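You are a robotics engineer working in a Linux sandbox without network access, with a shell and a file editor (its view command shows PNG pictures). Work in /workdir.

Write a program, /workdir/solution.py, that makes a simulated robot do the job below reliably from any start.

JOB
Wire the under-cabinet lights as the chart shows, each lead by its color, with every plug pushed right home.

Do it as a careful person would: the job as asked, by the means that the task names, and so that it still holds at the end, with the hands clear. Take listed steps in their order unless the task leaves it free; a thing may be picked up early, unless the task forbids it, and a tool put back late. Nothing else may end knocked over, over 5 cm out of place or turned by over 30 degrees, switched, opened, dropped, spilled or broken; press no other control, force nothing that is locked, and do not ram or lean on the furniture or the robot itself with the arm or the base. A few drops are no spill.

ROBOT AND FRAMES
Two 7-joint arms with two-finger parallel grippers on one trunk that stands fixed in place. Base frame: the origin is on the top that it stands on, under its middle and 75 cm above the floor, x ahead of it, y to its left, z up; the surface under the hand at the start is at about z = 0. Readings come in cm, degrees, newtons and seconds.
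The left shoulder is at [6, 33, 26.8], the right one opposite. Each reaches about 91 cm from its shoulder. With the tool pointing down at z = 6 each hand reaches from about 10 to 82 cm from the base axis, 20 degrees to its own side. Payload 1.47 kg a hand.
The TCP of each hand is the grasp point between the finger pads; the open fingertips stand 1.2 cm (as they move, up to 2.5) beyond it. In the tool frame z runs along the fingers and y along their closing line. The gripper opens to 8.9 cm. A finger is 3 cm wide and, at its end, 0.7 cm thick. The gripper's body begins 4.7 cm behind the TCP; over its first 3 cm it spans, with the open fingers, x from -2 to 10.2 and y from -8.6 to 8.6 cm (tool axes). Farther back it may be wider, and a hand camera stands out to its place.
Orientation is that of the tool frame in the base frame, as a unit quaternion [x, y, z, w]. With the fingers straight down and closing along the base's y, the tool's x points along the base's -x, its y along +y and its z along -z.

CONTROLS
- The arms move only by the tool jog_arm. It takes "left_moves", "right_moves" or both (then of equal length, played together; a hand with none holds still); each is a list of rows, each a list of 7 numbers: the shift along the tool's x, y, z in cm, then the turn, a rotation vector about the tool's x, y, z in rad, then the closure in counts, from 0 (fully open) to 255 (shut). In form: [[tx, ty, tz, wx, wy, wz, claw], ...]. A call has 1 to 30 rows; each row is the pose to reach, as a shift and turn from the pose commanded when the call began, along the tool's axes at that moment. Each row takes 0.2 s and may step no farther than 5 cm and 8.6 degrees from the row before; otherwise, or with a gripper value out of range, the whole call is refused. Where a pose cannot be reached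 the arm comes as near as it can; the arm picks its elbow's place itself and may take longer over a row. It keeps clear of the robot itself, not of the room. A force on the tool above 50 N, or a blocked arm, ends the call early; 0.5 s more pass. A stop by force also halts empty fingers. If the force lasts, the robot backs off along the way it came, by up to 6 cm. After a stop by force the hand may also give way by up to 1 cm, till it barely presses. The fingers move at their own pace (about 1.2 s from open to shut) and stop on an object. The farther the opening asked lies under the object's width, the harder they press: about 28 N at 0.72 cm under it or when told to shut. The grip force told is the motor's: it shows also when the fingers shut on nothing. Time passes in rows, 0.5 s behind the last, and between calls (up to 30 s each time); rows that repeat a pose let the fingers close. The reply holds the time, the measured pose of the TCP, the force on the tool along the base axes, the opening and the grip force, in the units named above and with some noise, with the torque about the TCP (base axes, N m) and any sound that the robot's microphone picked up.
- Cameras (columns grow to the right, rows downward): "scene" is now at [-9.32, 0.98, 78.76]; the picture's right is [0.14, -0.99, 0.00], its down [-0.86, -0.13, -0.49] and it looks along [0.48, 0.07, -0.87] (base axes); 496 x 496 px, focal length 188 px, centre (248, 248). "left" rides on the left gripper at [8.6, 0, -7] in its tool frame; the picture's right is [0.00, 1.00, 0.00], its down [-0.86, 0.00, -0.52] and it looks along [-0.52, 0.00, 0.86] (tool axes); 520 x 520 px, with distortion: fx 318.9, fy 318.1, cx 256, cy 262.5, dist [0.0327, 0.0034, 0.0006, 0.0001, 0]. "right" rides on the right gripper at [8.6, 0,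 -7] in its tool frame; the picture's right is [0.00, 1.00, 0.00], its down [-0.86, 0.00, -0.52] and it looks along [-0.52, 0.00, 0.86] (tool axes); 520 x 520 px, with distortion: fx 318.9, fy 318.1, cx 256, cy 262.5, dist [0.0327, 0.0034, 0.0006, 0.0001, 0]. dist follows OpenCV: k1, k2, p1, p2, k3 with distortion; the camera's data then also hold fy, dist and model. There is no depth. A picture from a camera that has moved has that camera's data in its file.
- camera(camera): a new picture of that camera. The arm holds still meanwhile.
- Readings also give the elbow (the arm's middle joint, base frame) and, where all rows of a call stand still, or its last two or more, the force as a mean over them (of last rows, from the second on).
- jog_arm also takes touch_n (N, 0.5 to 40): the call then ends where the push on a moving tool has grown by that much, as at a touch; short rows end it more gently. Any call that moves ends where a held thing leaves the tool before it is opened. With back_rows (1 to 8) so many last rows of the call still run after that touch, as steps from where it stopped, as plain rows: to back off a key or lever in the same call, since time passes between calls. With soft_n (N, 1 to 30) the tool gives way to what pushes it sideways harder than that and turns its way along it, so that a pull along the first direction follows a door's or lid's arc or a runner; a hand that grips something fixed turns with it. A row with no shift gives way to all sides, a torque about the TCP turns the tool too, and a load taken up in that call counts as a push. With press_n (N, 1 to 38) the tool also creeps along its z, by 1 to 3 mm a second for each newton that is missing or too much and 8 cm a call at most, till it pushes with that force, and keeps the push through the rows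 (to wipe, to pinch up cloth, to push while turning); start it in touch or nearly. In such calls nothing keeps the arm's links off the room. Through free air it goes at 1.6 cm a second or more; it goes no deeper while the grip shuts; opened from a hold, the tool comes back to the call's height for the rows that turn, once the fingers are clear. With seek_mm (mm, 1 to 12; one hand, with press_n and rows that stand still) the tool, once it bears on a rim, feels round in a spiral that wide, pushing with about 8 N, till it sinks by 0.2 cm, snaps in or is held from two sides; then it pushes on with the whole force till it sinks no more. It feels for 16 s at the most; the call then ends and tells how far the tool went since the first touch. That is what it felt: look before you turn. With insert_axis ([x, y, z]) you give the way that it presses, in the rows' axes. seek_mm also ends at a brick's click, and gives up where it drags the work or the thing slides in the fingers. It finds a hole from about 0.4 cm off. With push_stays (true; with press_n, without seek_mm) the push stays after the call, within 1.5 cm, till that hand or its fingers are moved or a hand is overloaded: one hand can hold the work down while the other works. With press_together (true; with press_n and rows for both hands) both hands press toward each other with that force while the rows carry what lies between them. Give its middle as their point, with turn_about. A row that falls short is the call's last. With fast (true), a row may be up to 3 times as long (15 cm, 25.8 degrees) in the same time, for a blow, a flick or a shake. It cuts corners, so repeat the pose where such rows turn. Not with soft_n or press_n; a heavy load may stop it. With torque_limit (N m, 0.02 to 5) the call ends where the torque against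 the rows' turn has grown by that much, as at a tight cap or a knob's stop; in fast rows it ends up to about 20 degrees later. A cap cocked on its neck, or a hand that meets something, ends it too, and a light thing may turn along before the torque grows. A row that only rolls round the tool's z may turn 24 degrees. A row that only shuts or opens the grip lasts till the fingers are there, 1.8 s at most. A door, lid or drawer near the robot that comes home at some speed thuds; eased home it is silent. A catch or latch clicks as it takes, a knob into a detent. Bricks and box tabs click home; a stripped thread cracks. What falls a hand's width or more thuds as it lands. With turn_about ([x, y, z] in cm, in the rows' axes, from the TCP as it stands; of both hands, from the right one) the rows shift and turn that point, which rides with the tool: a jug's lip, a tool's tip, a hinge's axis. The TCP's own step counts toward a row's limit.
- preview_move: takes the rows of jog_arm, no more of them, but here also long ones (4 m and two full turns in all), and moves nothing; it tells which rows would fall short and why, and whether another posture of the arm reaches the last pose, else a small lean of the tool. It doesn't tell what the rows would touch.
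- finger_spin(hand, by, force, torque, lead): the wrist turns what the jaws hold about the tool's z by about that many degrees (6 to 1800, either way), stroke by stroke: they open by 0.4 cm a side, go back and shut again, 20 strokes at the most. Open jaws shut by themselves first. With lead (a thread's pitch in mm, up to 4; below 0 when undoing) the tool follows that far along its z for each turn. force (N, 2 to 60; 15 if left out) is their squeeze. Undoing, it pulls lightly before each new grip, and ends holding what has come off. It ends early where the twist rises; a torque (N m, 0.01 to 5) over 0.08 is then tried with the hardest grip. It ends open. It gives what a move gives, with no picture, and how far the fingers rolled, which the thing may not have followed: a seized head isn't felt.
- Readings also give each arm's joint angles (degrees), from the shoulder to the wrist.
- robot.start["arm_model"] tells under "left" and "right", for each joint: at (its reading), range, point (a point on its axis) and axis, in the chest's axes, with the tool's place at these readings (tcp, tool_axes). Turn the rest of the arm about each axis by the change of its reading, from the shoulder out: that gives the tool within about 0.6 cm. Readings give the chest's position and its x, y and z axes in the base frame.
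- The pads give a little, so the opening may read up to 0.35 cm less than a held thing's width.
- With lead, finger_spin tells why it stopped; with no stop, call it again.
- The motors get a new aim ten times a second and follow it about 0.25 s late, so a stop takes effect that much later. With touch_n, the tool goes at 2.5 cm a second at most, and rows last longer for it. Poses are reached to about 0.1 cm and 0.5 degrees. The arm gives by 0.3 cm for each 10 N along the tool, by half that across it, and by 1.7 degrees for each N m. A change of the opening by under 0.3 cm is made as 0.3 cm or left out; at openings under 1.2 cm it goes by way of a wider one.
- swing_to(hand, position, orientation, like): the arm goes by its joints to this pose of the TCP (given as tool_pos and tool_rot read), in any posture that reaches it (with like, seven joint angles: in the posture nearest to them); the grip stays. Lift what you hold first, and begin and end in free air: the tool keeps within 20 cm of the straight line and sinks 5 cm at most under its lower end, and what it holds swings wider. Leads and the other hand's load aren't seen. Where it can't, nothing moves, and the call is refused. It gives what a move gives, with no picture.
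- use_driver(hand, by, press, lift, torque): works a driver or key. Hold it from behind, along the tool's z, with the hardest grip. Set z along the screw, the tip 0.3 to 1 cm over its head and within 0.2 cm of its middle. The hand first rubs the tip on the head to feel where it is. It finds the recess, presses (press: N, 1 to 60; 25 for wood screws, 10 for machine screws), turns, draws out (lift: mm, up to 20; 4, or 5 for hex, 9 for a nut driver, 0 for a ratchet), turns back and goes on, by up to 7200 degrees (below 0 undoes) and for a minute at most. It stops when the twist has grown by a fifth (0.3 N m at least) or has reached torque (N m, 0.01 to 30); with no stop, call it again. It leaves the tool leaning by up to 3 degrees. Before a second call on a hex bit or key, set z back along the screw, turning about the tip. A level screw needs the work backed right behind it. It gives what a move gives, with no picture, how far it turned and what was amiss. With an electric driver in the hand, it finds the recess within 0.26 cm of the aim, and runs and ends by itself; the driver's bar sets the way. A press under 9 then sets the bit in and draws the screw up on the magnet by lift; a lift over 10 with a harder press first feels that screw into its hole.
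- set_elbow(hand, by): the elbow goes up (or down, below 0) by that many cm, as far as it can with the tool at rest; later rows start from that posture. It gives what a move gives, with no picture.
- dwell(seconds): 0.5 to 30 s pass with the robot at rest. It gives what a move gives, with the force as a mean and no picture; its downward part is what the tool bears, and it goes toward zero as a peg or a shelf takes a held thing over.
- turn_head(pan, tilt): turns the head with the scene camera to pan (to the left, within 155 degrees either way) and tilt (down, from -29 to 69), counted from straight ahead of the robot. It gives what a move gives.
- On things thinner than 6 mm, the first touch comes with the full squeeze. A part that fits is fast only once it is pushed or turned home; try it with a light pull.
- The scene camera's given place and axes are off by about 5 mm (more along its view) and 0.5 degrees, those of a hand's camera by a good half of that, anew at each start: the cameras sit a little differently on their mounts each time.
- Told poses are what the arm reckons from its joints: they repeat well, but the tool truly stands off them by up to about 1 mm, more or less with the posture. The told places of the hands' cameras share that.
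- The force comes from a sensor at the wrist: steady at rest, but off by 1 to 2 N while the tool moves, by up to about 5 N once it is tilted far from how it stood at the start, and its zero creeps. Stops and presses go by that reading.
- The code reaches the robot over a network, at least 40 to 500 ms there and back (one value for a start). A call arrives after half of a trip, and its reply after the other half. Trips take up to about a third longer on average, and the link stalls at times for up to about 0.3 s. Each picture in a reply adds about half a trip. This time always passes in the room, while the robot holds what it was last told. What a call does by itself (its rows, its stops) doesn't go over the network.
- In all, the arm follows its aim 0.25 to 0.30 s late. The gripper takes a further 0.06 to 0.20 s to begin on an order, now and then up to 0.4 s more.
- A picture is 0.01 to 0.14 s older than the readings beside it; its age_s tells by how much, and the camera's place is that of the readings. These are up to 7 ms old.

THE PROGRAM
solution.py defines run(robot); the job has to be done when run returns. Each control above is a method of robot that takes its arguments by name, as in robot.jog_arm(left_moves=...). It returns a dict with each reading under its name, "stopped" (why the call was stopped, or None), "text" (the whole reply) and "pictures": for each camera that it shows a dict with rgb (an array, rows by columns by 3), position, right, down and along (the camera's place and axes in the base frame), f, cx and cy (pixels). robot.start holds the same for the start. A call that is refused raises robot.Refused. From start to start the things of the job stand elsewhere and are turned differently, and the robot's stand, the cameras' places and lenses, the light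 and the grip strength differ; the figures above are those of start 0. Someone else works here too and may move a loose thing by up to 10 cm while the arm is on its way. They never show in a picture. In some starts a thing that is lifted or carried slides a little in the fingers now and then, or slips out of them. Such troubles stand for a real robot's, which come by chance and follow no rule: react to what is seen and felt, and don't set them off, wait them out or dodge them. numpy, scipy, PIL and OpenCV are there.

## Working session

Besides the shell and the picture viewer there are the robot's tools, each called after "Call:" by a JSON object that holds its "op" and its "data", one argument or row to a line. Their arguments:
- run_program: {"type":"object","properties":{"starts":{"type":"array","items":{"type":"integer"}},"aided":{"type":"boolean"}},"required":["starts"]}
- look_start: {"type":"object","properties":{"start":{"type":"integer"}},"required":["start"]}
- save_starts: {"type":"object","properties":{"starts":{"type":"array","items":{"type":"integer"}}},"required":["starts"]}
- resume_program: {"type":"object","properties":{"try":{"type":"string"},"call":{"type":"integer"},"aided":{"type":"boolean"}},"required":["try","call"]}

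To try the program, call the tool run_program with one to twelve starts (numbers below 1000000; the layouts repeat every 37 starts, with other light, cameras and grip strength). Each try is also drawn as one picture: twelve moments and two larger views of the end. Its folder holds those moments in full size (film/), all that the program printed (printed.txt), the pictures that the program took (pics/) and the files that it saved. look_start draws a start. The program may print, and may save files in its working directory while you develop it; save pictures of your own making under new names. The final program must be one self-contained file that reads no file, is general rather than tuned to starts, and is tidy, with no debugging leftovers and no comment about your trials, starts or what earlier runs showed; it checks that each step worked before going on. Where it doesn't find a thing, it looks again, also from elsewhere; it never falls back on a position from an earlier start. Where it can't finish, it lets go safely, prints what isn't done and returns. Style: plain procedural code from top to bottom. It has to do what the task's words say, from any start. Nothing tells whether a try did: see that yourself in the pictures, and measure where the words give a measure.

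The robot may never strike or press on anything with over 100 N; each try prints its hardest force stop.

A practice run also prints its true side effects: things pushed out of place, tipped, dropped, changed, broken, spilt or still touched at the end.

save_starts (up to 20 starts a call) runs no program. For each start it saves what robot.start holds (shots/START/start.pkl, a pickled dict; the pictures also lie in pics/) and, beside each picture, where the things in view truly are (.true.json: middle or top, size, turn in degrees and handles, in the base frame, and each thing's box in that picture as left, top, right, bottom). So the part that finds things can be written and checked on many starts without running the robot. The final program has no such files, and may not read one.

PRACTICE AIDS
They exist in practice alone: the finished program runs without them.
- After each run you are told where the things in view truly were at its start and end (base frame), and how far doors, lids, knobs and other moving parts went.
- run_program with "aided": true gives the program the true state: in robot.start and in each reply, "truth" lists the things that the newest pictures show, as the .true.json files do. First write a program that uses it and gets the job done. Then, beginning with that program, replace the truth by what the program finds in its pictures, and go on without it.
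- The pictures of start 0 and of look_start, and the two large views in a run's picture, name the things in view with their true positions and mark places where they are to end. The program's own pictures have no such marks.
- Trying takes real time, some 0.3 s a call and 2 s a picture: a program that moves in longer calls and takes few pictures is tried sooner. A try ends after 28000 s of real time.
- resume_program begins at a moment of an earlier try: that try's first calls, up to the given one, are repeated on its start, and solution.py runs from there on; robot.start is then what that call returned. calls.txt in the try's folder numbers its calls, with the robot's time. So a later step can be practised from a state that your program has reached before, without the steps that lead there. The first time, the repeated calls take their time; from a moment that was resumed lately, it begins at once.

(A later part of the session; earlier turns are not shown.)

View /workdir/dev/m0.png

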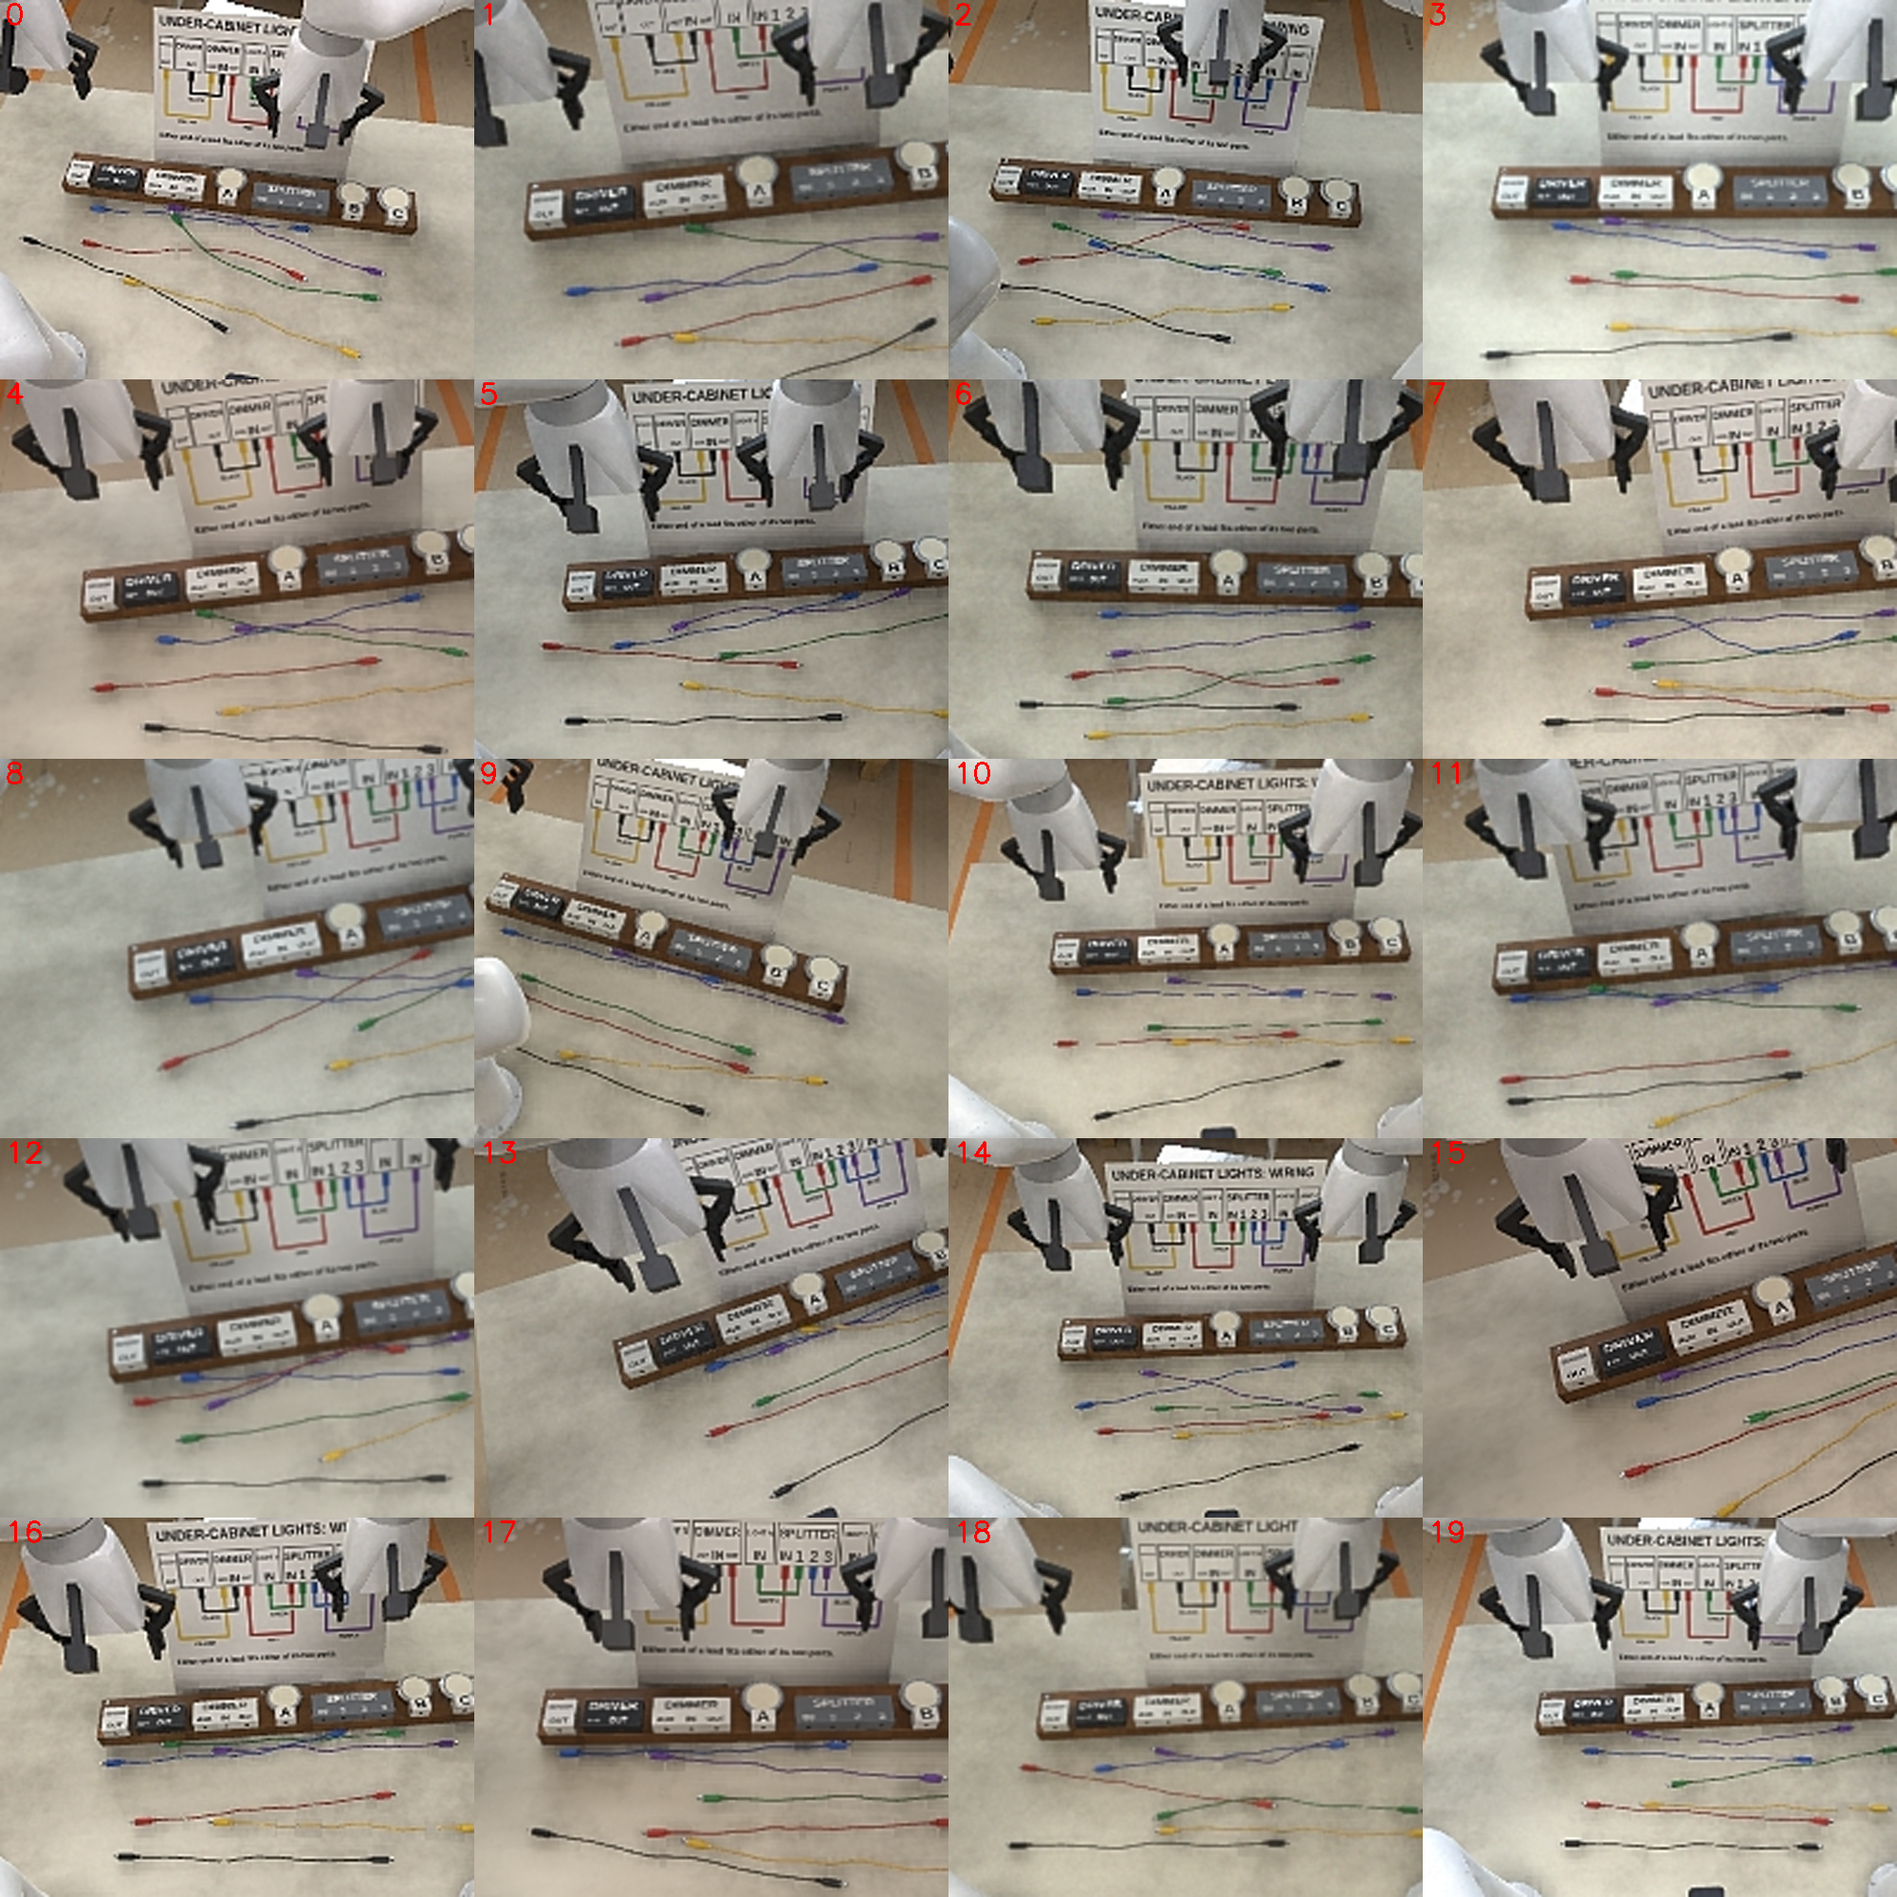

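View /workdir/dev/m1.png

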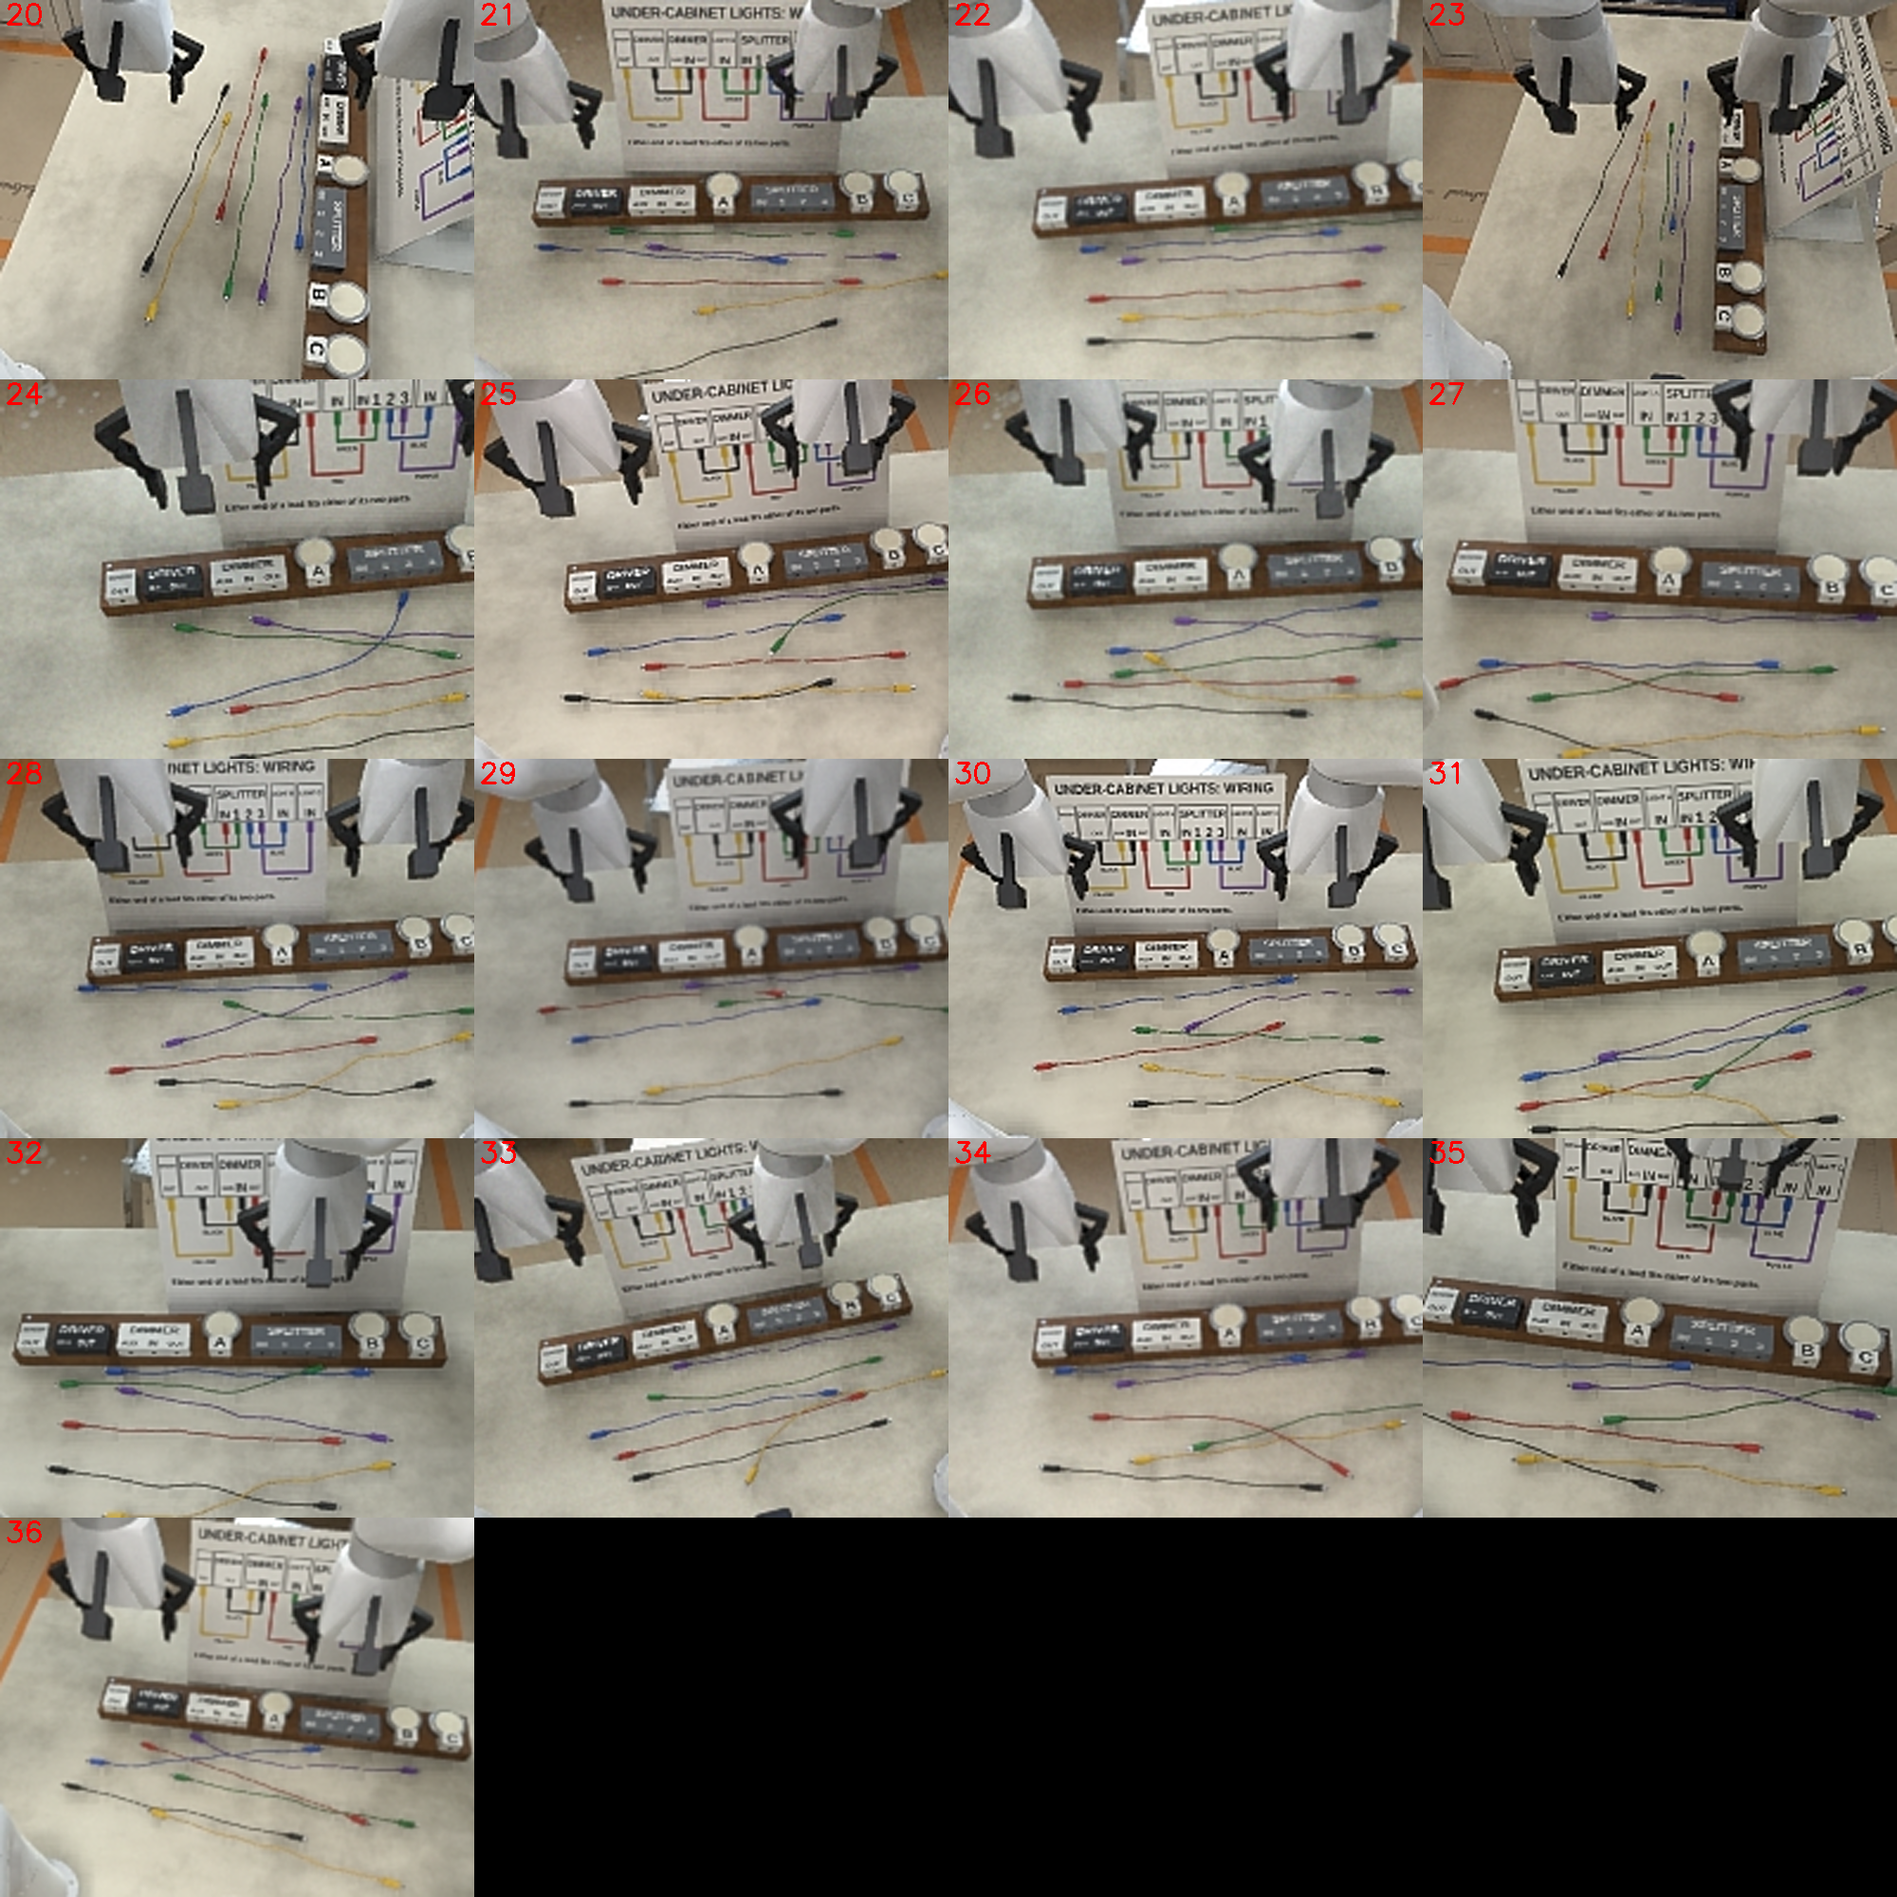

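```bash
cd /workdir; cat > dev/st.py <<'E'
import pickle,sys,cv2,numpy as np,json
for s in range(37):
    d=pickle.load(open(f'shots/{s}/start.pkl','rb'))
    T={}
    for c in ['scene','left','right']:
        for t in json.load(open(f'shots/{s}/pics/000_{c}.true.json'))['things']:
            T[(t['name'],tuple(t['centre']))]=t
    ch=[t for t in T.values() if 'chart' in t['name']]
    P=np.array([t['centre'] for t in T.values() if 'plug' in t['name']])
    print(s,[(c['centre'],c['yaw']) for c in ch],len(P),P.min(0),P.max(0),set(t['name'] for t in T.values() if not any(w in t['name'] for w in ['plug','lead','chart'])),d['left_tool_pos'],d['right_tool_pos'],d['head pan, tilt'],d['pictures']['scene']['f'],d['pictures']['scene']['rgb'].shape[0],d['pictures']['left']['f'],d['pictures']['left']['rgb'].shape[0])
E
python3 dev/st.py; python3 - <<'E'
import pickle,cv2,numpy as np
rows=[]
for s in [20,23]:
    d=pickle.load(open(f'shots/{s}/start.pkl','rb'))
    P=d['pictures']
    sc=cv2.resize(P['scene']['rgb'],(520,520),interpolation=cv2.INTER_CUBIC)
    rows.append(np.hstack([sc,P['left']['rgb'][::-1,::-1],P['right']['rgb'][::-1,::-1]]))
cv2.imwrite('dev/m1.png',np.vstack(rows)[...,::-1])
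E
```

```text
0 [([64.0, 4.5, 13.3], -89.0)] 9 [ 27.4 -22.5   0.6] [41.8 45.3  0.6] set() [40.47, 33.88, 31.8] [38.89, -4.59, 29.86] [8.3, 60.8] 188.1 496 318.9 520
1 [] 10 [ 11.5 -32.3   0.6] [41.4 25.1  0.7] set() [40.6, 22.14, 27.41] [36.85, -13.31, 31.78] [-7.3, 62.1] 257.3 496 318.9 520
2 [([63.9, 2.8, 13.3], -92.0)] 6 [ 29.3 -23.    0.6] [40.8 32.3  0.6] set() [43.4, 43.15, 32.78] [46.29, -0.49, 31.48] [5.1, 61.0] 198.2 496 318.9 520
3 [] 10 [ 18.6 -32.    0.6] [40.8 28.1  0.6] set() [43.63, 15.45, 26.77] [35.63, -16.24, 34.52] [-0.7, 60.1] 233.0 496 318.9 520
4 [] 10 [ 13.  -33.1   0.6] [41.4 28.6  0.6] set() [42.8, 17.61, 30.25] [44.23, -13.62, 26.42] [-7.5, 62.8] 227.3 496 318.9 520
5 [] 10 [ 17.4 -38.4   0.6] [41.3 34.3  0.6] set() [36.13, 15.05, 32.14] [38.03, -9.34, 31.32] [-4.1, 60.9] 210.4 496 318.9 520
6 [] 10 [ 17.2 -25.5   0.6] [41.7 29.7  0.6] set() [35.63, 16.14, 35.1] [37.39, -11.65, 35.48] [1.3, 68.8] 219.0 496 318.9 520
7 [] 10 [ 20.8 -36.2   0.6] [40.3 22.2  0.6] set() [37.54, 11.2, 34.78] [40.08, -23.08, 28.47] [-5.7, 59.8] 232.4 496 318.9 520
8 [] 10 [ 16.1 -52.3   0.6] [41.1 17.4  0.6] set() [46.13, 4.05, 25.91] [35.21, -30.07, 35.73] [-13.8, 57.6] 247.1 496 318.9 520
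9 [([62.5, 15.4, 13.3], -89.0)] 7 [ 16.5 -20.    0.6] [41.4 45.1  0.6] set() [40.93, 42.64, 33.42] [46.25, 1.42, 31.27] [19.7, 54.7] 203.6 496 318.9 520
10 [] 10 [ 20.5 -35.3   0.6] [39.9 25.8  0.6] set() [41.87, 19.78, 26.42] [35.14, -17.31, 34.14] [-3.1, 62.4] 191.3 496 318.9 520
11 [] 10 [ 17.2 -35.1   0.6] [41.7 28.8  1. ] set() [43.8, 14.92, 28.05] [35.13, -17.36, 36.04] [-5.5, 61.3] 228.1 496 318.9 520
12 [] 10 [ 17.1 -46.1   0.6] [41.2 23.1  0.6] set() [45.02, 10.85, 28.55] [38.67, -25.37, 35.33] [-11.3, 67.0] 236.2 496 318.9 520
13 [([62.2, -18.6, 13.3], -92.0)] 8 [ 15.1 -45.1   0.6] [41.4 10.3  0.7] set() [31.83, 3.7, 36.64] [48.47, -42.12, 25.79] [-24.0, 62.1] 214.4 496 318.9 520
14 [([63.3, -1.6, 13.3], -91.0)] 6 [ 28.1 -31.1   0.6] [39.2 26.1  0.6] set() [42.13, 19.16, 29.97] [41.57, -20.4, 30.03] [-3.0, 61.8] 186.5 496 318.9 520
15 [] 10 [ 13.2 -45.8   0.6] [38.1 14.7  0.6] set() [38.79, 5.13, 31.27] [38.76, -25.24, 35.2] [-21.1, 61.3] 248.8 496 318.9 520
16 [] 10 [ 20.1 -32.1   0.6] [41.6 29.7  0.7] set() [34.78, 18.16, 33.69] [43.59, -15.4, 29.48] [-4.6, 61.1] 208.5 496 318.9 520
17 [] 10 [ 18.7 -36.7   0.6] [41.3 29.9  0.6] set() [37.51, 11.21, 31.35] [42.13, -19.12, 27.52] [-1.4, 60.3] 251.5 496 318.9 520
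18 [([62.7, -8.3, 13.3], -93.0)] 6 [ 25.9 -31.4   0.6] [39.9 33.5  0.6] set() [39.48, 24.14, 32.44] [43.55, -15.79, 29.33] [-3.8, 60.3] 215.2 496 318.9 520
19 [([62.9, -4.3, 13.3], -95.0)] 9 [ 22.5 -37.5   0.6] [41.4 21.3  0.6] set() [35.36, 16.87, 34.01] [36.8, -13.36, 31.07] [-3.3, 60.8] 194.3 496 318.9 520
20 [] 10 [23.  -5.7  0.6] [84.7 18.4  0.6] set() [42.25, 18.93, 29.11] [36.91, -13.12, 36.65] [8.2, 55.7] 229.0 496 318.9 520
21 [([64.2, 0.9, 13.3], -92.0)] 8 [ 11.6 -27.    0.6] [41.  34.7  0.6] set() [39.02, 24.9, 27.6] [44.49, -12.8, 27.05] [-1.0, 62.6] 211.0 496 318.9 520
22 [] 10 [ 19.4 -42.1   0.6] [41.4 23.   0.6] set() [34.05, 19.34, 35.59] [36.84, -13.44, 33.83] [-5.2, 59.4] 220.7 496 318.9 520
23 [] 10 [20.9  1.2  0.6] [81.6 22.1  0.6] set() [36.4, 14.5, 33.53] [37.76, -10.34, 34.55] [5.6, 57.4] 188.7 496 318.9 520
24 [] 10 [ 15.7 -35.    0.6] [39.9 16.2  0.6] set() [31.76, 4.41, 36.71] [37.19, -27.52, 34.59] [-7.0, 67.6] 233.8 496 318.9 520
25 [] 10 [ 22.6 -43.7   0.6] [40.7 30.4  0.6] set() [35.62, 16.26, 35.41] [37.09, -12.62, 35.61] [-8.0, 61.1] 212.7 496 318.9 520
26 [] 10 [ 21.2 -28.3   0.6] [39.9 31.7  0.6] set() [43.77, 15.07, 29.47] [37.63, -10.92, 29.54] [-3.6, 59.9] 236.2 496 318.9 520
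27 [] 10 [ 13.1 -27.3   0.6] [32.5 33.9  0.7] set() [47.54, 38.82, 31.0] [37.77, -10.15, 36.19] [2.8, 61.9] 248.9 496 318.9 520
28 [] 10 [ 17.9 -34.5   0.6] [41.5 33.   0.6] set() [36.7, 13.73, 35.84] [35.75, -16.13, 34.03] [-5.0, 60.8] 214.6 496 318.9 520
29 [] 10 [ 17.4 -38.4   0.6] [40.5 35.4  0.6] set() [42.66, 17.95, 26.3] [36.73, -13.65, 35.14] [-5.1, 61.4] 206.1 496 318.9 520
30 [([62.0, 6.7, 13.3], -92.0)] 8 [ 23.4 -36.9   0.6] [40.6 27.2  0.7] set() [40.24, 22.85, 28.2] [36.22, -14.86, 31.26] [-2.5, 61.1] 195.8 496 318.9 520
31 [] 10 [ 11.8 -38.7   0.6] [40.  26.   0.7] set() [33.39, 20.56, 36.66] [37.07, -12.59, 33.04] [-4.7, 62.1] 237.6 496 318.9 520
32 [] 10 [ 15.4 -18.3   0.6] [41.6 33.1  0.9] set() [34.9, 36.1, 33.5] [38.74, -5.33, 28.1] [0.2, 65.7] 227.4 496 318.9 520
33 [([64.9, 1.0, 13.3], -90.0)] 9 [ 20.5 -35.7   0.6] [40.9 27.5  0.6] set() [40.27, 22.82, 33.11] [37.64, -10.77, 29.41] [-13.1, 59.5] 198.7 496 318.9 520
34 [] 10 [ 16.3 -38.1   0.6] [41.2 27.7  0.6] set() [41.44, 20.55, 27.29] [37.21, -12.13, 36.62] [-4.4, 61.2] 216.7 496 318.9 520
35 [] 10 [ 21.4 -31.1   0.6] [41.6 44.4  0.7] set() [32.68, 21.62, 36.69] [49.72, -2.21, 29.28] [8.8, 59.7] 253.4 496 318.9 520
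36 [] 10 [ 22.2 -28.2   0.6] [41.  33.4  0.6] set() [34.66, 18.2, 34.87] [37.69, -10.42, 30.37] [7.4, 62.2] 195.0 496 318.9 520
```

View /workdir/dev/m1.png

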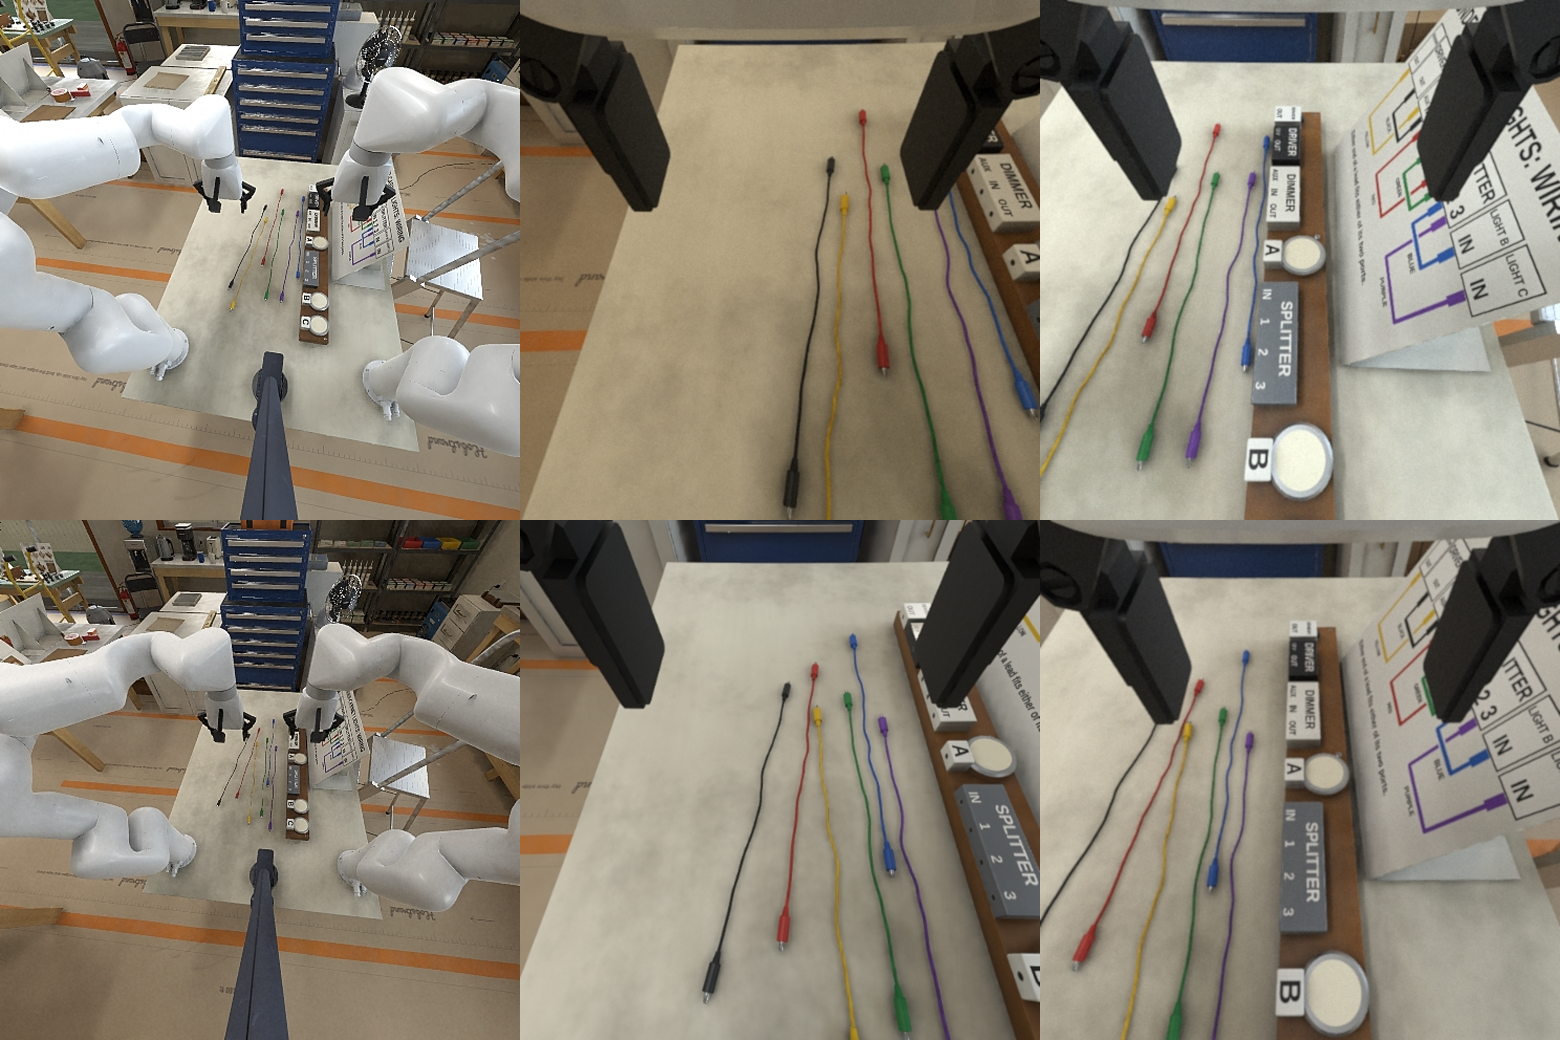

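```bash
cd /workdir; cat > dev/base.py <<'E'
import pickle
import numpy as np, cv2
from scipy.spatial.transform import Rotation as Rot
S={}
def keep(r):
    S['r']=r
    return r
def pose(h):
    r=S['r']; return np.array(r[h+'_tool_pos'],float),Rot.from_quat(r[h+'_tool_rot']).as_matrix()
def down(yaw=0,pitch=0,roll=0):
    # yaw about z; pitch>0 tips the fingers forward; roll about tool x
    return Rot.from_euler('z',yaw,degrees=True).as_matrix()@Rot.from_euler('y',-pitch,degrees=True).as_matrix()@Rot.from_euler('x',roll,degrees=True).as_matrix()@np.diag([-1.,1,-1])
def move(robot,h,p,R=None,claw=0,step=4,turn=8,hold=0,**kw):
    p0,R0=pose(h)
    if R is None: R=R0
    d=R0.T@(np.array(p,float)-p0); w=Rot.from_matrix(R0.T@R).as_rotvec()
    n=max(1,int(np.ceil(max(np.linalg.norm(d)/step,np.degrees(np.linalg.norm(w))/turn))))
    rows=[[*(d*(i+1)/n),*(w*(i+1)/n),claw] for i in range(n)]
    rows+= [rows[-1]]*hold
    r=keep(robot.jog_arm(**{h+'_moves':[[float(x) for x in q] for q in rows]},**kw))
    print(h,np.round(p,2),'->',r[h+'_tool_pos'],r[h+'_tool_rot'],r[h+'_wrist_force'],r[h+'_grip_width'],r[h+'_finger_force'],r[h+'_joint angles'],r['stopped'],r['clock'])
    return r
def snap(robot,c):
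    r=keep(robot.camera(camera=c))
    S.setdefault('pics',[]).append((c,r))
    return r['pictures'][c]
def dump(name='shots.pkl'):
    pickle.dump(S['pics'],open(name,'wb'))
E
cat dev/base.py > solution.py; cat >> solution.py <<'E'
def run(robot):
    keep(robot.start)
    r=move(robot,'left',[35,40,30],down(0))
    print(r['text']); print(list(r['pictures'].keys()))
    for y in [-20,-10,0,10,20]:
        move(robot,'right',[42,y,12],down(0)); snap(robot,'right')
    move(robot,'left',[25,50,30],down(30))
    for y in [28,18,8,-2,-12,-22]:
        move(robot,'right',[39,y,8],down(0,35)); snap(robot,'right')
    move(robot,'right',[22,-10,10],down(0))
    for c in [100,180,200,220,240,255]:
        move(robot,'right',[22,-10,10],down(0),claw=c,hold=3)
        if c in(180,220,255): snap(robot,'right')
    move(robot,'right',[22,-10,4],down(0),claw=210)
    r=move(robot,'right',[22,-10,0],down(0),claw=210,step=.2,touch_n=3)
    print(r['text'])
    snap(robot,'right')
    move(robot,'right',[22,-10,10],down(0),claw=210)
    dump()
E
```

```text
(no output)
```

Call:
{"op": "run_program", "data": {
  "starts": [0],
  "aided": true
}}

```text
start 0: the program crashed; ended at 3 s after 3 calls; force stops 0; side effects: none; picture: runs/003_start0/film.png
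truly, at the start (base frame, cm): black lead middle [24.6, 24.9, 0.2]; black plug middle [29.8, 45.3, 0.6], turned -12.0 degrees; yellow lead middle [20.8, 2.5, 0.3]; red lead middle [32.0, 12.5, 0.2]; red plug middle [30.8, 33.4, 0.6], turned -4.0 degrees; red plug middle [29.9, -7.9, 0.6], turned 158.0 degrees; green lead middle [30.0, -1.1, 0.3]; green plug middle [39.0, 17.3, 0.6], turned -43.0 degrees; green plug middle [27.4, -21.7, 0.6], turned 180.0 degrees; blue lead middle [40.2, 12.9, 0.2]; blue plug middle [39.2, 33.9, 0.6], turned 3.0 degrees; blue plug middle [40.6, -8.2, 0.6], turned -178.0 degrees; purple lead middle [38.3, -2.2, 0.3]; purple plug middle [41.8, 18.4, 0.6], turned -1.0 degrees; purple plug middle [33.0, -22.5, 0.6], turned 170.0 degrees; wiring chart middle [64.0, 4.5, 13.3], turned -89.0 degrees
truly, at the end (base frame, cm): black lead middle [24.6, 24.9, 0.2]; black plug middle [29.8, 45.3, 0.6], turned -12.0 degrees; yellow lead middle [20.8, 2.5, 0.3]; red lead middle [32.0, 12.5, 0.2]; red plug middle [30.8, 33.4, 0.6], turned -4.0 degrees; green lead middle [30.0, -1.1, 0.3]; green plug middle [39.0, 17.3, 0.6], turned -43.0 degrees; blue lead middle [40.2, 12.9, 0.2]; blue plug middle [39.2, 33.9, 0.6], turned 3.0 degrees; blue plug middle [40.6, -8.2, 0.6], turned -178.0 degrees; purple lead middle [38.3, -2.2, 0.3]; purple plug middle [41.8, 18.4, 0.6], turned -1.0 degrees; purple plug middle [33.0, -22.5, 0.6], turned 170.0 degrees; wiring chart middle [64.0, 4.5, 13.3], turned -89.0 degrees
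left [35 40 30] -> [34.94, 40.04, 29.94] [0.001, 1.0, -0.001, 0.001] [0.1, 0.0, -0.2] 8.88 0.0 [38.1, -47.6, -35.7, 135.5, -25.5, 86.4, -166.2] None 1.2
clock: 1.2
left_tool_pos: [34.94, 40.04, 29.94]
left_tool_rot: [0.001, 1.0, -0.001, 0.001]
left_wrist_force: [0.1, 0.0, -0.2]
left_wrist_torque: [0.0, 0.03, 0.0]
left_grip_width: 8.88
left_finger_force: 0.0
left_joint angles: [38.1, -47.6, -35.7, 135.5, -25.5, 86.4, -166.2]
left_elbow: [-6.92, 47.02, 49.72]
right_tool_pos: [38.88, -4.59, 29.85]
right_tool_rot: [0.001, 1.0, 0.0, 0.0]
right_wrist_force: [0.0, 0.0, 0.0]
right_wrist_torque: [0.0, -0.01, 0.0]
right_grip_width: 8.88
right_finger_force: 0.1
right_joint angles: [36.6, -8.6, 3.9, 114.7, 0.6, 73.9, -139.6]
right_elbow: [6.38, -32.3, 56.6]
left joints allow a turn about the tool's z of: [70.0, -360.0]
chest position: [-0.0, -0.0, 26.79]
chest axes: [[1.0, 0.0001, 0.0], [-0.0001, 1.0, 0.0], [0.0, 0.0, 1.0]]
head pan, tilt: [8.3, 60.8]
[]
right [ 42 -20  12] -> [42.06, -20.02, 11.98] [0.001, 1.0, 0.001, -0.001] [0.1, -0.3, -0.2] 8.88 0.1 [27.7, -6.8, -7.9, 143.9, -1.2, 42.9, -159.3] None 3.1
Traceback (most recent call last):
  File "solution.py", line 34, in run
    move(robot,'right',[42,y,12],down(0)); snap(robot,'right')
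    ~~~~^^^^^^^^^^^^^^^^^^^^^^^^^^^^^^^^^
  File "solution.py", line 14, in move
    p0,R0=pose(h)
          ~~~~^^^
  File "solution.py", line 9, in pose
    r=S['r']; return np.array(r[h+'_tool_pos'],float),Rot.from_quat(r[h+'_tool_rot']).as_matrix()
                              ~^^^^^^^^^^^^^^^
KeyError: 'right_tool_pos'
```

```bash
cd /workdir; python3 - <<'E'
for f in ['dev/base.py','solution.py']:
    s=open(f).read()
    s=s.replace("r=keep(robot.camera(camera=c))","r=robot.camera(camera=c)").replace("append((c,r))","append((c,r['pictures'][c],S['r'],r.get('truth')))")
    open(f,'w').write(s)
E
```

```text
(no output)
```

Call:
{"op": "run_program", "data": {
  "starts": [0],
  "aided": true
}}

```text
start 0: the program ran to its end; ended at 40 s after 38 calls; force stops 0; side effects: none; picture: runs/004_start0/film.png
truly, at the start (base frame, cm): black lead middle [24.6, 24.9, 0.2]; black plug middle [29.8, 45.3, 0.6], turned -12.0 degrees; yellow lead middle [20.8, 2.5, 0.3]; red lead middle [32.0, 12.5, 0.2]; red plug middle [30.8, 33.4, 0.6], turned -4.0 degrees; red plug middle [29.9, -7.9, 0.6], turned 158.0 degrees; green lead middle [30.0, -1.1, 0.3]; green plug middle [39.0, 17.3, 0.6], turned -43.0 degrees; green plug middle [27.4, -21.7, 0.6], turned 180.0 degrees; blue lead middle [40.2, 12.9, 0.2]; blue plug middle [39.2, 33.9, 0.6], turned 3.0 degrees; blue plug middle [40.6, -8.2, 0.6], turned -178.0 degrees; purple lead middle [38.3, -2.2, 0.3]; purple plug middle [41.8, 18.4, 0.6], turned -1.0 degrees; purple plug middle [33.0, -22.5, 0.6], turned 170.0 degrees; wiring chart middle [64.0, 4.5, 13.3], turned -89.0 degrees
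truly, at the end (base frame, cm): black lead middle [24.6, 24.9, 0.2]; black plug middle [29.8, 45.3, 0.6], turned -12.0 degrees; yellow lead middle [20.8, 2.5, 0.3]; yellow plug middle [16.3, -18.1, 0.6], turned 168.0 degrees; red lead middle [32.0, 12.5, 0.2]; red plug middle [30.8, 33.4, 0.6], turned -4.0 degrees; red plug middle [29.9, -7.9, 0.6], turned 158.0 degrees; green lead middle [30.0, -1.1, 0.3]; green plug middle [39.0, 17.3, 0.6], turned -43.0 degrees; green plug middle [27.4, -21.7, 0.6], turned 180.0 degrees; blue lead middle [40.2, 12.9, 0.2]; blue plug middle [39.2, 33.9, 0.6], turned 3.0 degrees; blue plug middle [40.6, -8.2, 0.6], turned -178.0 degrees; purple lead middle [38.3, -2.2, 0.3]; purple plug middle [41.8, 18.4, 0.6], turned -1.0 degrees; purple plug middle [33.0, -22.5, 0.6], turned 170.0 degrees
-0.002, 1.0, -0.001, 0.004] [0.3, -0.2, -0.2] 5.4 0.0 [90.9, -31.3, -39.4, 163.5, -28.4, 45.2, -103.6] None 27.4
right [ 22 -10  10] -> [21.96, -9.96, 9.99] [-0.002, 1.0, 0.003, -0.001] [0.3, -0.2, -0.2] 2.6 0.1 [90.9, -31.6, -40.0, 163.5, -28.1, 45.0, -104.3] None 28.9
right [ 22 -10  10] -> [21.97, -10.05, 9.98] [0.003, 1.0, -0.002, 0.0] [-0.1, -0.4, 0.2] 1.88 0.0 [90.9, -31.3, -39.7, 163.3, -27.9, 45.5, -103.7] None 30.6
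right [ 22 -10  10] -> [22.04, -9.95, 9.95] [-0.002, 1.0, 0.003, -0.001] [0.0, -0.2, -0.3] 1.2 0.0 [90.9, -31.4, -40.1, 163.4, -28.0, 45.0, -104.4] None 32.1
right [ 22 -10  10] -> [22.03, -10.09, 10.05] [0.003, 1.0, -0.002, 0.0] [-0.1, -0.4, -0.3] 0.6 0.1 [90.8, -31.4, -39.7, 163.2, -27.9, 45.8, -103.9] None 33.8
right [ 22 -10  10] -> [22.03, -9.97, 10.04] [-0.002, 1.0, -0.003, 0.0] [0.0, -0.5, 0.0] 0.0 22.7 [91.0, -31.2, -39.8, 163.1, -27.8, 45.7, -104.3] None 35.3
right [ 22 -10   4] -> [21.97, -9.92, 3.95] [-0.002, 1.0, 0.002, -0.001] [0.2, 0.0, 0.1] 1.6 0.0 [95.6, -15.7, -46.9, 166.2, -25.4, 26.9, -107.4] None 36.5
right [ 22 -10   0] -> [21.97, -9.92, 2.54] [0.003, 1.0, 0.001, -0.001] [0.3, -0.2, 1.1] 1.6 0.5 [98.0, -11.0, -48.7, 166.7, -22.2, 22.0, -109.2] stopped in row 9 (right hand): the force on the tool changed by as much as was asked; the commanded pose now lies on the row's line, as far along as the tool got 39.0
clock: 39.0
left_tool_pos: [25.07, 49.99, 30.01]
left_tool_rot: [-0.26, 0.966, 0.0, 0.002]
left_wrist_force: [0.0, -0.2, 0.0]
left_wrist_torque: [0.03, -0.01, 0.0]
left_grip_width: 8.88
left_finger_force: 0.1
left_joint angles: [17.3, -61.1, -34.8, 139.8, -30.3, 95.3, -154.3]
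left_elbow: [-15.59, 42.91, 44.68]
right_tool_pos: [21.97, -9.92, 2.54]
right_tool_rot: [0.003, 1.0, 0.001, -0.001]
right_wrist_force: [0.3, -0.2, 1.1]
right_wrist_torque: [0.01, 0.09, -0.01]
right_grip_width: 1.6
right_finger_force: 0.5
right_joint angles: [98.0, -11.0, -48.7, 166.7, -22.2, 22.0, -109.2]
right_elbow: [10.2, -34.61, 56.18]
right joints allow a turn about the tool's z of: [300.0, -100.0]
chest position: [-0.0, -0.0, 26.79]
chest axes: [[1.0, 0.0, 0.0], [0.0, 1.0, 0.0], [0.0, 0.0, 1.0]]
head pan, tilt: [8.3, 60.8]
stopped in row 9 (right hand): the force on the tool changed by as much as was asked; the commanded pose now lies on the row's line, as far along as the tool got
right [ 22 -10  10] -> [21.97, -10.05, 9.97] [-0.002, 1.0, 0.002, 0.0] [0.1, -0.2, -0.4] 1.6 0.2 [90.0, -31.4, -39.2, 163.7, -27.6, 44.9, -104.8] None 40.4
```

```bash
cd /workdir; ls runs/004_start0 runs/004_start0/pics; cat runs/004_start0/calls.txt | head -8 | cut -c1-200; grep -E '^(left|right) \[' runs/004_start0/printed.txt | head -16; cat > dev/mp.py <<'E'
import sys,cv2,numpy as np
out=sys.argv[1]; n=int(sys.argv[2])
ims=[]
for f in sys.argv[3:]:
    im=cv2.imread(f)
    if 'scene' not in f and im.shape[0]==520: im=im[::-1,::-1].copy()
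    im=cv2.resize(im,(520,520))
    cv2.putText(im,f.split('/')[-1][:-4],(5,20),0,.6,(0,0,255),2); ims.append(im)
while len(ims)%n: ims.append(ims[0]*0)
cv2.imwrite(out,np.vstack([np.hstack(ims[i:i+n]) for i in range(0,len(ims),n)]))
E
python3 dev/mp.py dev/m1.png 4 $(ls runs/004_start0/pics/*.png | grep -v 000_)
```

```text
runs/004_start0:
calls.txt
film
film.png
pics
printed.txt
shots.pkl
solution.py

runs/004_start0/pics:
000_left.json
000_left.png
000_right.json
000_right.png
000_scene.json
000_scene.png
003_right.json
003_right.png
005_right.json
005_right.png
008_right.json
008_right.png
010_right.json
010_right.png
012_right.json
012_right.png
016_right.json
016_right.png
018_right.json
018_right.png
021_right.json
021_right.png
023_right.json
023_right.png
025_right.json
025_right.png
027_right.json
027_right.png
032_right.json
032_right.png
036_right.json
036_right.png
039_right.json
039_right.png
043_right.json
043_right.png
1 1.2 s jog_arm
2 3.1 s jog_arm
3 3.2 s camera
4 4.5 s jog_arm
5 4.6 s camera
6 6.0 s jog_arm
7 6.1 s camera
8 7.4 s jog_arm
left [35 40 30] -> [34.94, 40.04, 29.94] [0.001, 1.0, -0.001, 0.001] [0.1, 0.0, -0.2] 8.88 0.0 [38.1, -47.6, -35.7, 135.5, -25.5, 86.4, -166.2] None 1.2
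right [ 42 -20  12] -> [42.06, -20.02, 11.98] [0.001, 1.0, 0.001, -0.001] [0.1, -0.3, -0.2] 8.88 0.1 [27.7, -6.8, -7.9, 143.9, -1.2, 42.9, -159.3] None 3.1
right [ 42 -10  12] -> [41.91, -9.91, 12.0] [0.001, 1.0, -0.001, 0.0] [0.4, 0.0, -0.1] 8.88 0.1 [33.5, 1.1, -0.7, 135.1, -0.1, 44.0, -147.0] None 4.5
right [42  0 12] -> [42.0, 0.01, 12.05] [-0.002, 1.0, -0.001, 0.0] [0.2, -0.1, -0.2] 8.88 0.1 [38.4, 11.5, 4.3, 121.6, -1.2, 47.0, -136.8] None 6.0
right [42 10 12] -> [42.0, 9.96, 12.02] [-0.002, 1.0, -0.001, 0.0] [0.4, -0.1, -0.2] 8.88 0.0 [43.6, 24.0, 7.3, 103.8, -3.8, 52.5, -127.7] None 7.4
right [42 20 12] -> [41.99, 19.96, 12.0] [-0.001, 1.0, 0.0, 0.0] [0.1, 0.1, -0.1] 8.88 0.0 [51.3, 39.5, 6.4, 79.1, -4.6, 61.7, -121.7] None 9.1
left [25 50 30] -> [24.96, 49.98, 30.02] [-0.261, 0.965, 0.001, 0.001] [0.2, -0.3, -0.3] 8.88 0.0 [17.2, -61.3, -34.8, 139.8, -30.3, 95.5, -154.3] None 11.5
right [39 28  8] -> [39.19, 28.01, 8.02] [0.003, 0.953, -0.001, 0.302] [-0.3, -0.2, -0.2] 8.88 0.1 [77.4, 47.3, -11.2, 80.3, -35.4, 46.4, -85.6] None 14.0
right [39 18  8] -> [38.94, 18.07, 7.99] [-0.002, 0.954, 0.001, 0.298] [-0.6, -0.4, 0.2] 8.88 0.0 [80.3, 31.5, -17.9, 108.0, -42.3, 33.9, -80.1] None 16.2
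right [39  8  8] -> [38.87, 7.99, 8.0] [0.001, 0.953, 0.002, 0.302] [-0.6, -0.7, -0.3] 8.88 0.0 [81.2, 18.6, -24.4, 128.1, -56.7, 26.7, -70.7] None 17.6
right [39 -2  8] -> [39.05, -1.99, 8.01] [0.003, 0.953, 0.001, 0.302] [0.0, -0.5, 0.0] 8.88 0.2 [78.1, 6.5, -30.4, 143.2, -74.7, 23.2, -62.7] None 19.2
right [ 39 -12   8] -> [38.95, -12.08, 8.08] [-0.001, 0.954, -0.003, 0.299] [-0.3, -0.6, -0.1] 8.88 0.1 [69.8, -6.4, -36.0, 155.6, -92.5, 22.0, -60.7] None 20.7
right [ 39 -22   8] -> [39.0, -21.89, 8.03] [-0.002, 0.954, 0.002, 0.3] [-0.3, -0.3, -0.1] 8.88 0.0 [60.4, -18.9, -49.0, 164.1, -111.1, 20.2, -65.5] None 22.3
right [ 22 -10  10] -> [22.18, -10.04, 9.91] [0.003, 1.0, -0.002, 0.0] [0.2, -0.4, -0.2] 8.88 0.0 [91.0, -30.9, -40.2, 163.2, -28.0, 45.2, -104.0] None 25.1
right [ 22 -10  10] -> [21.95, -9.96, 9.99] [-0.002, 1.0, -0.001, 0.004] [0.3, -0.2, -0.2] 5.4 0.0 [90.9, -31.3, -39.4, 163.5, -28.4, 45.2, -103.6] None 27.4
right [ 22 -10  10] -> [21.96, -9.96, 9.99] [-0.002, 1.0, 0.003, -0.001] [0.3, -0.2, -0.2] 2.6 0.1 [90.9, -31.6, -40.0, 163.5, -28.1, 45.0, -104.3] None 28.9
```

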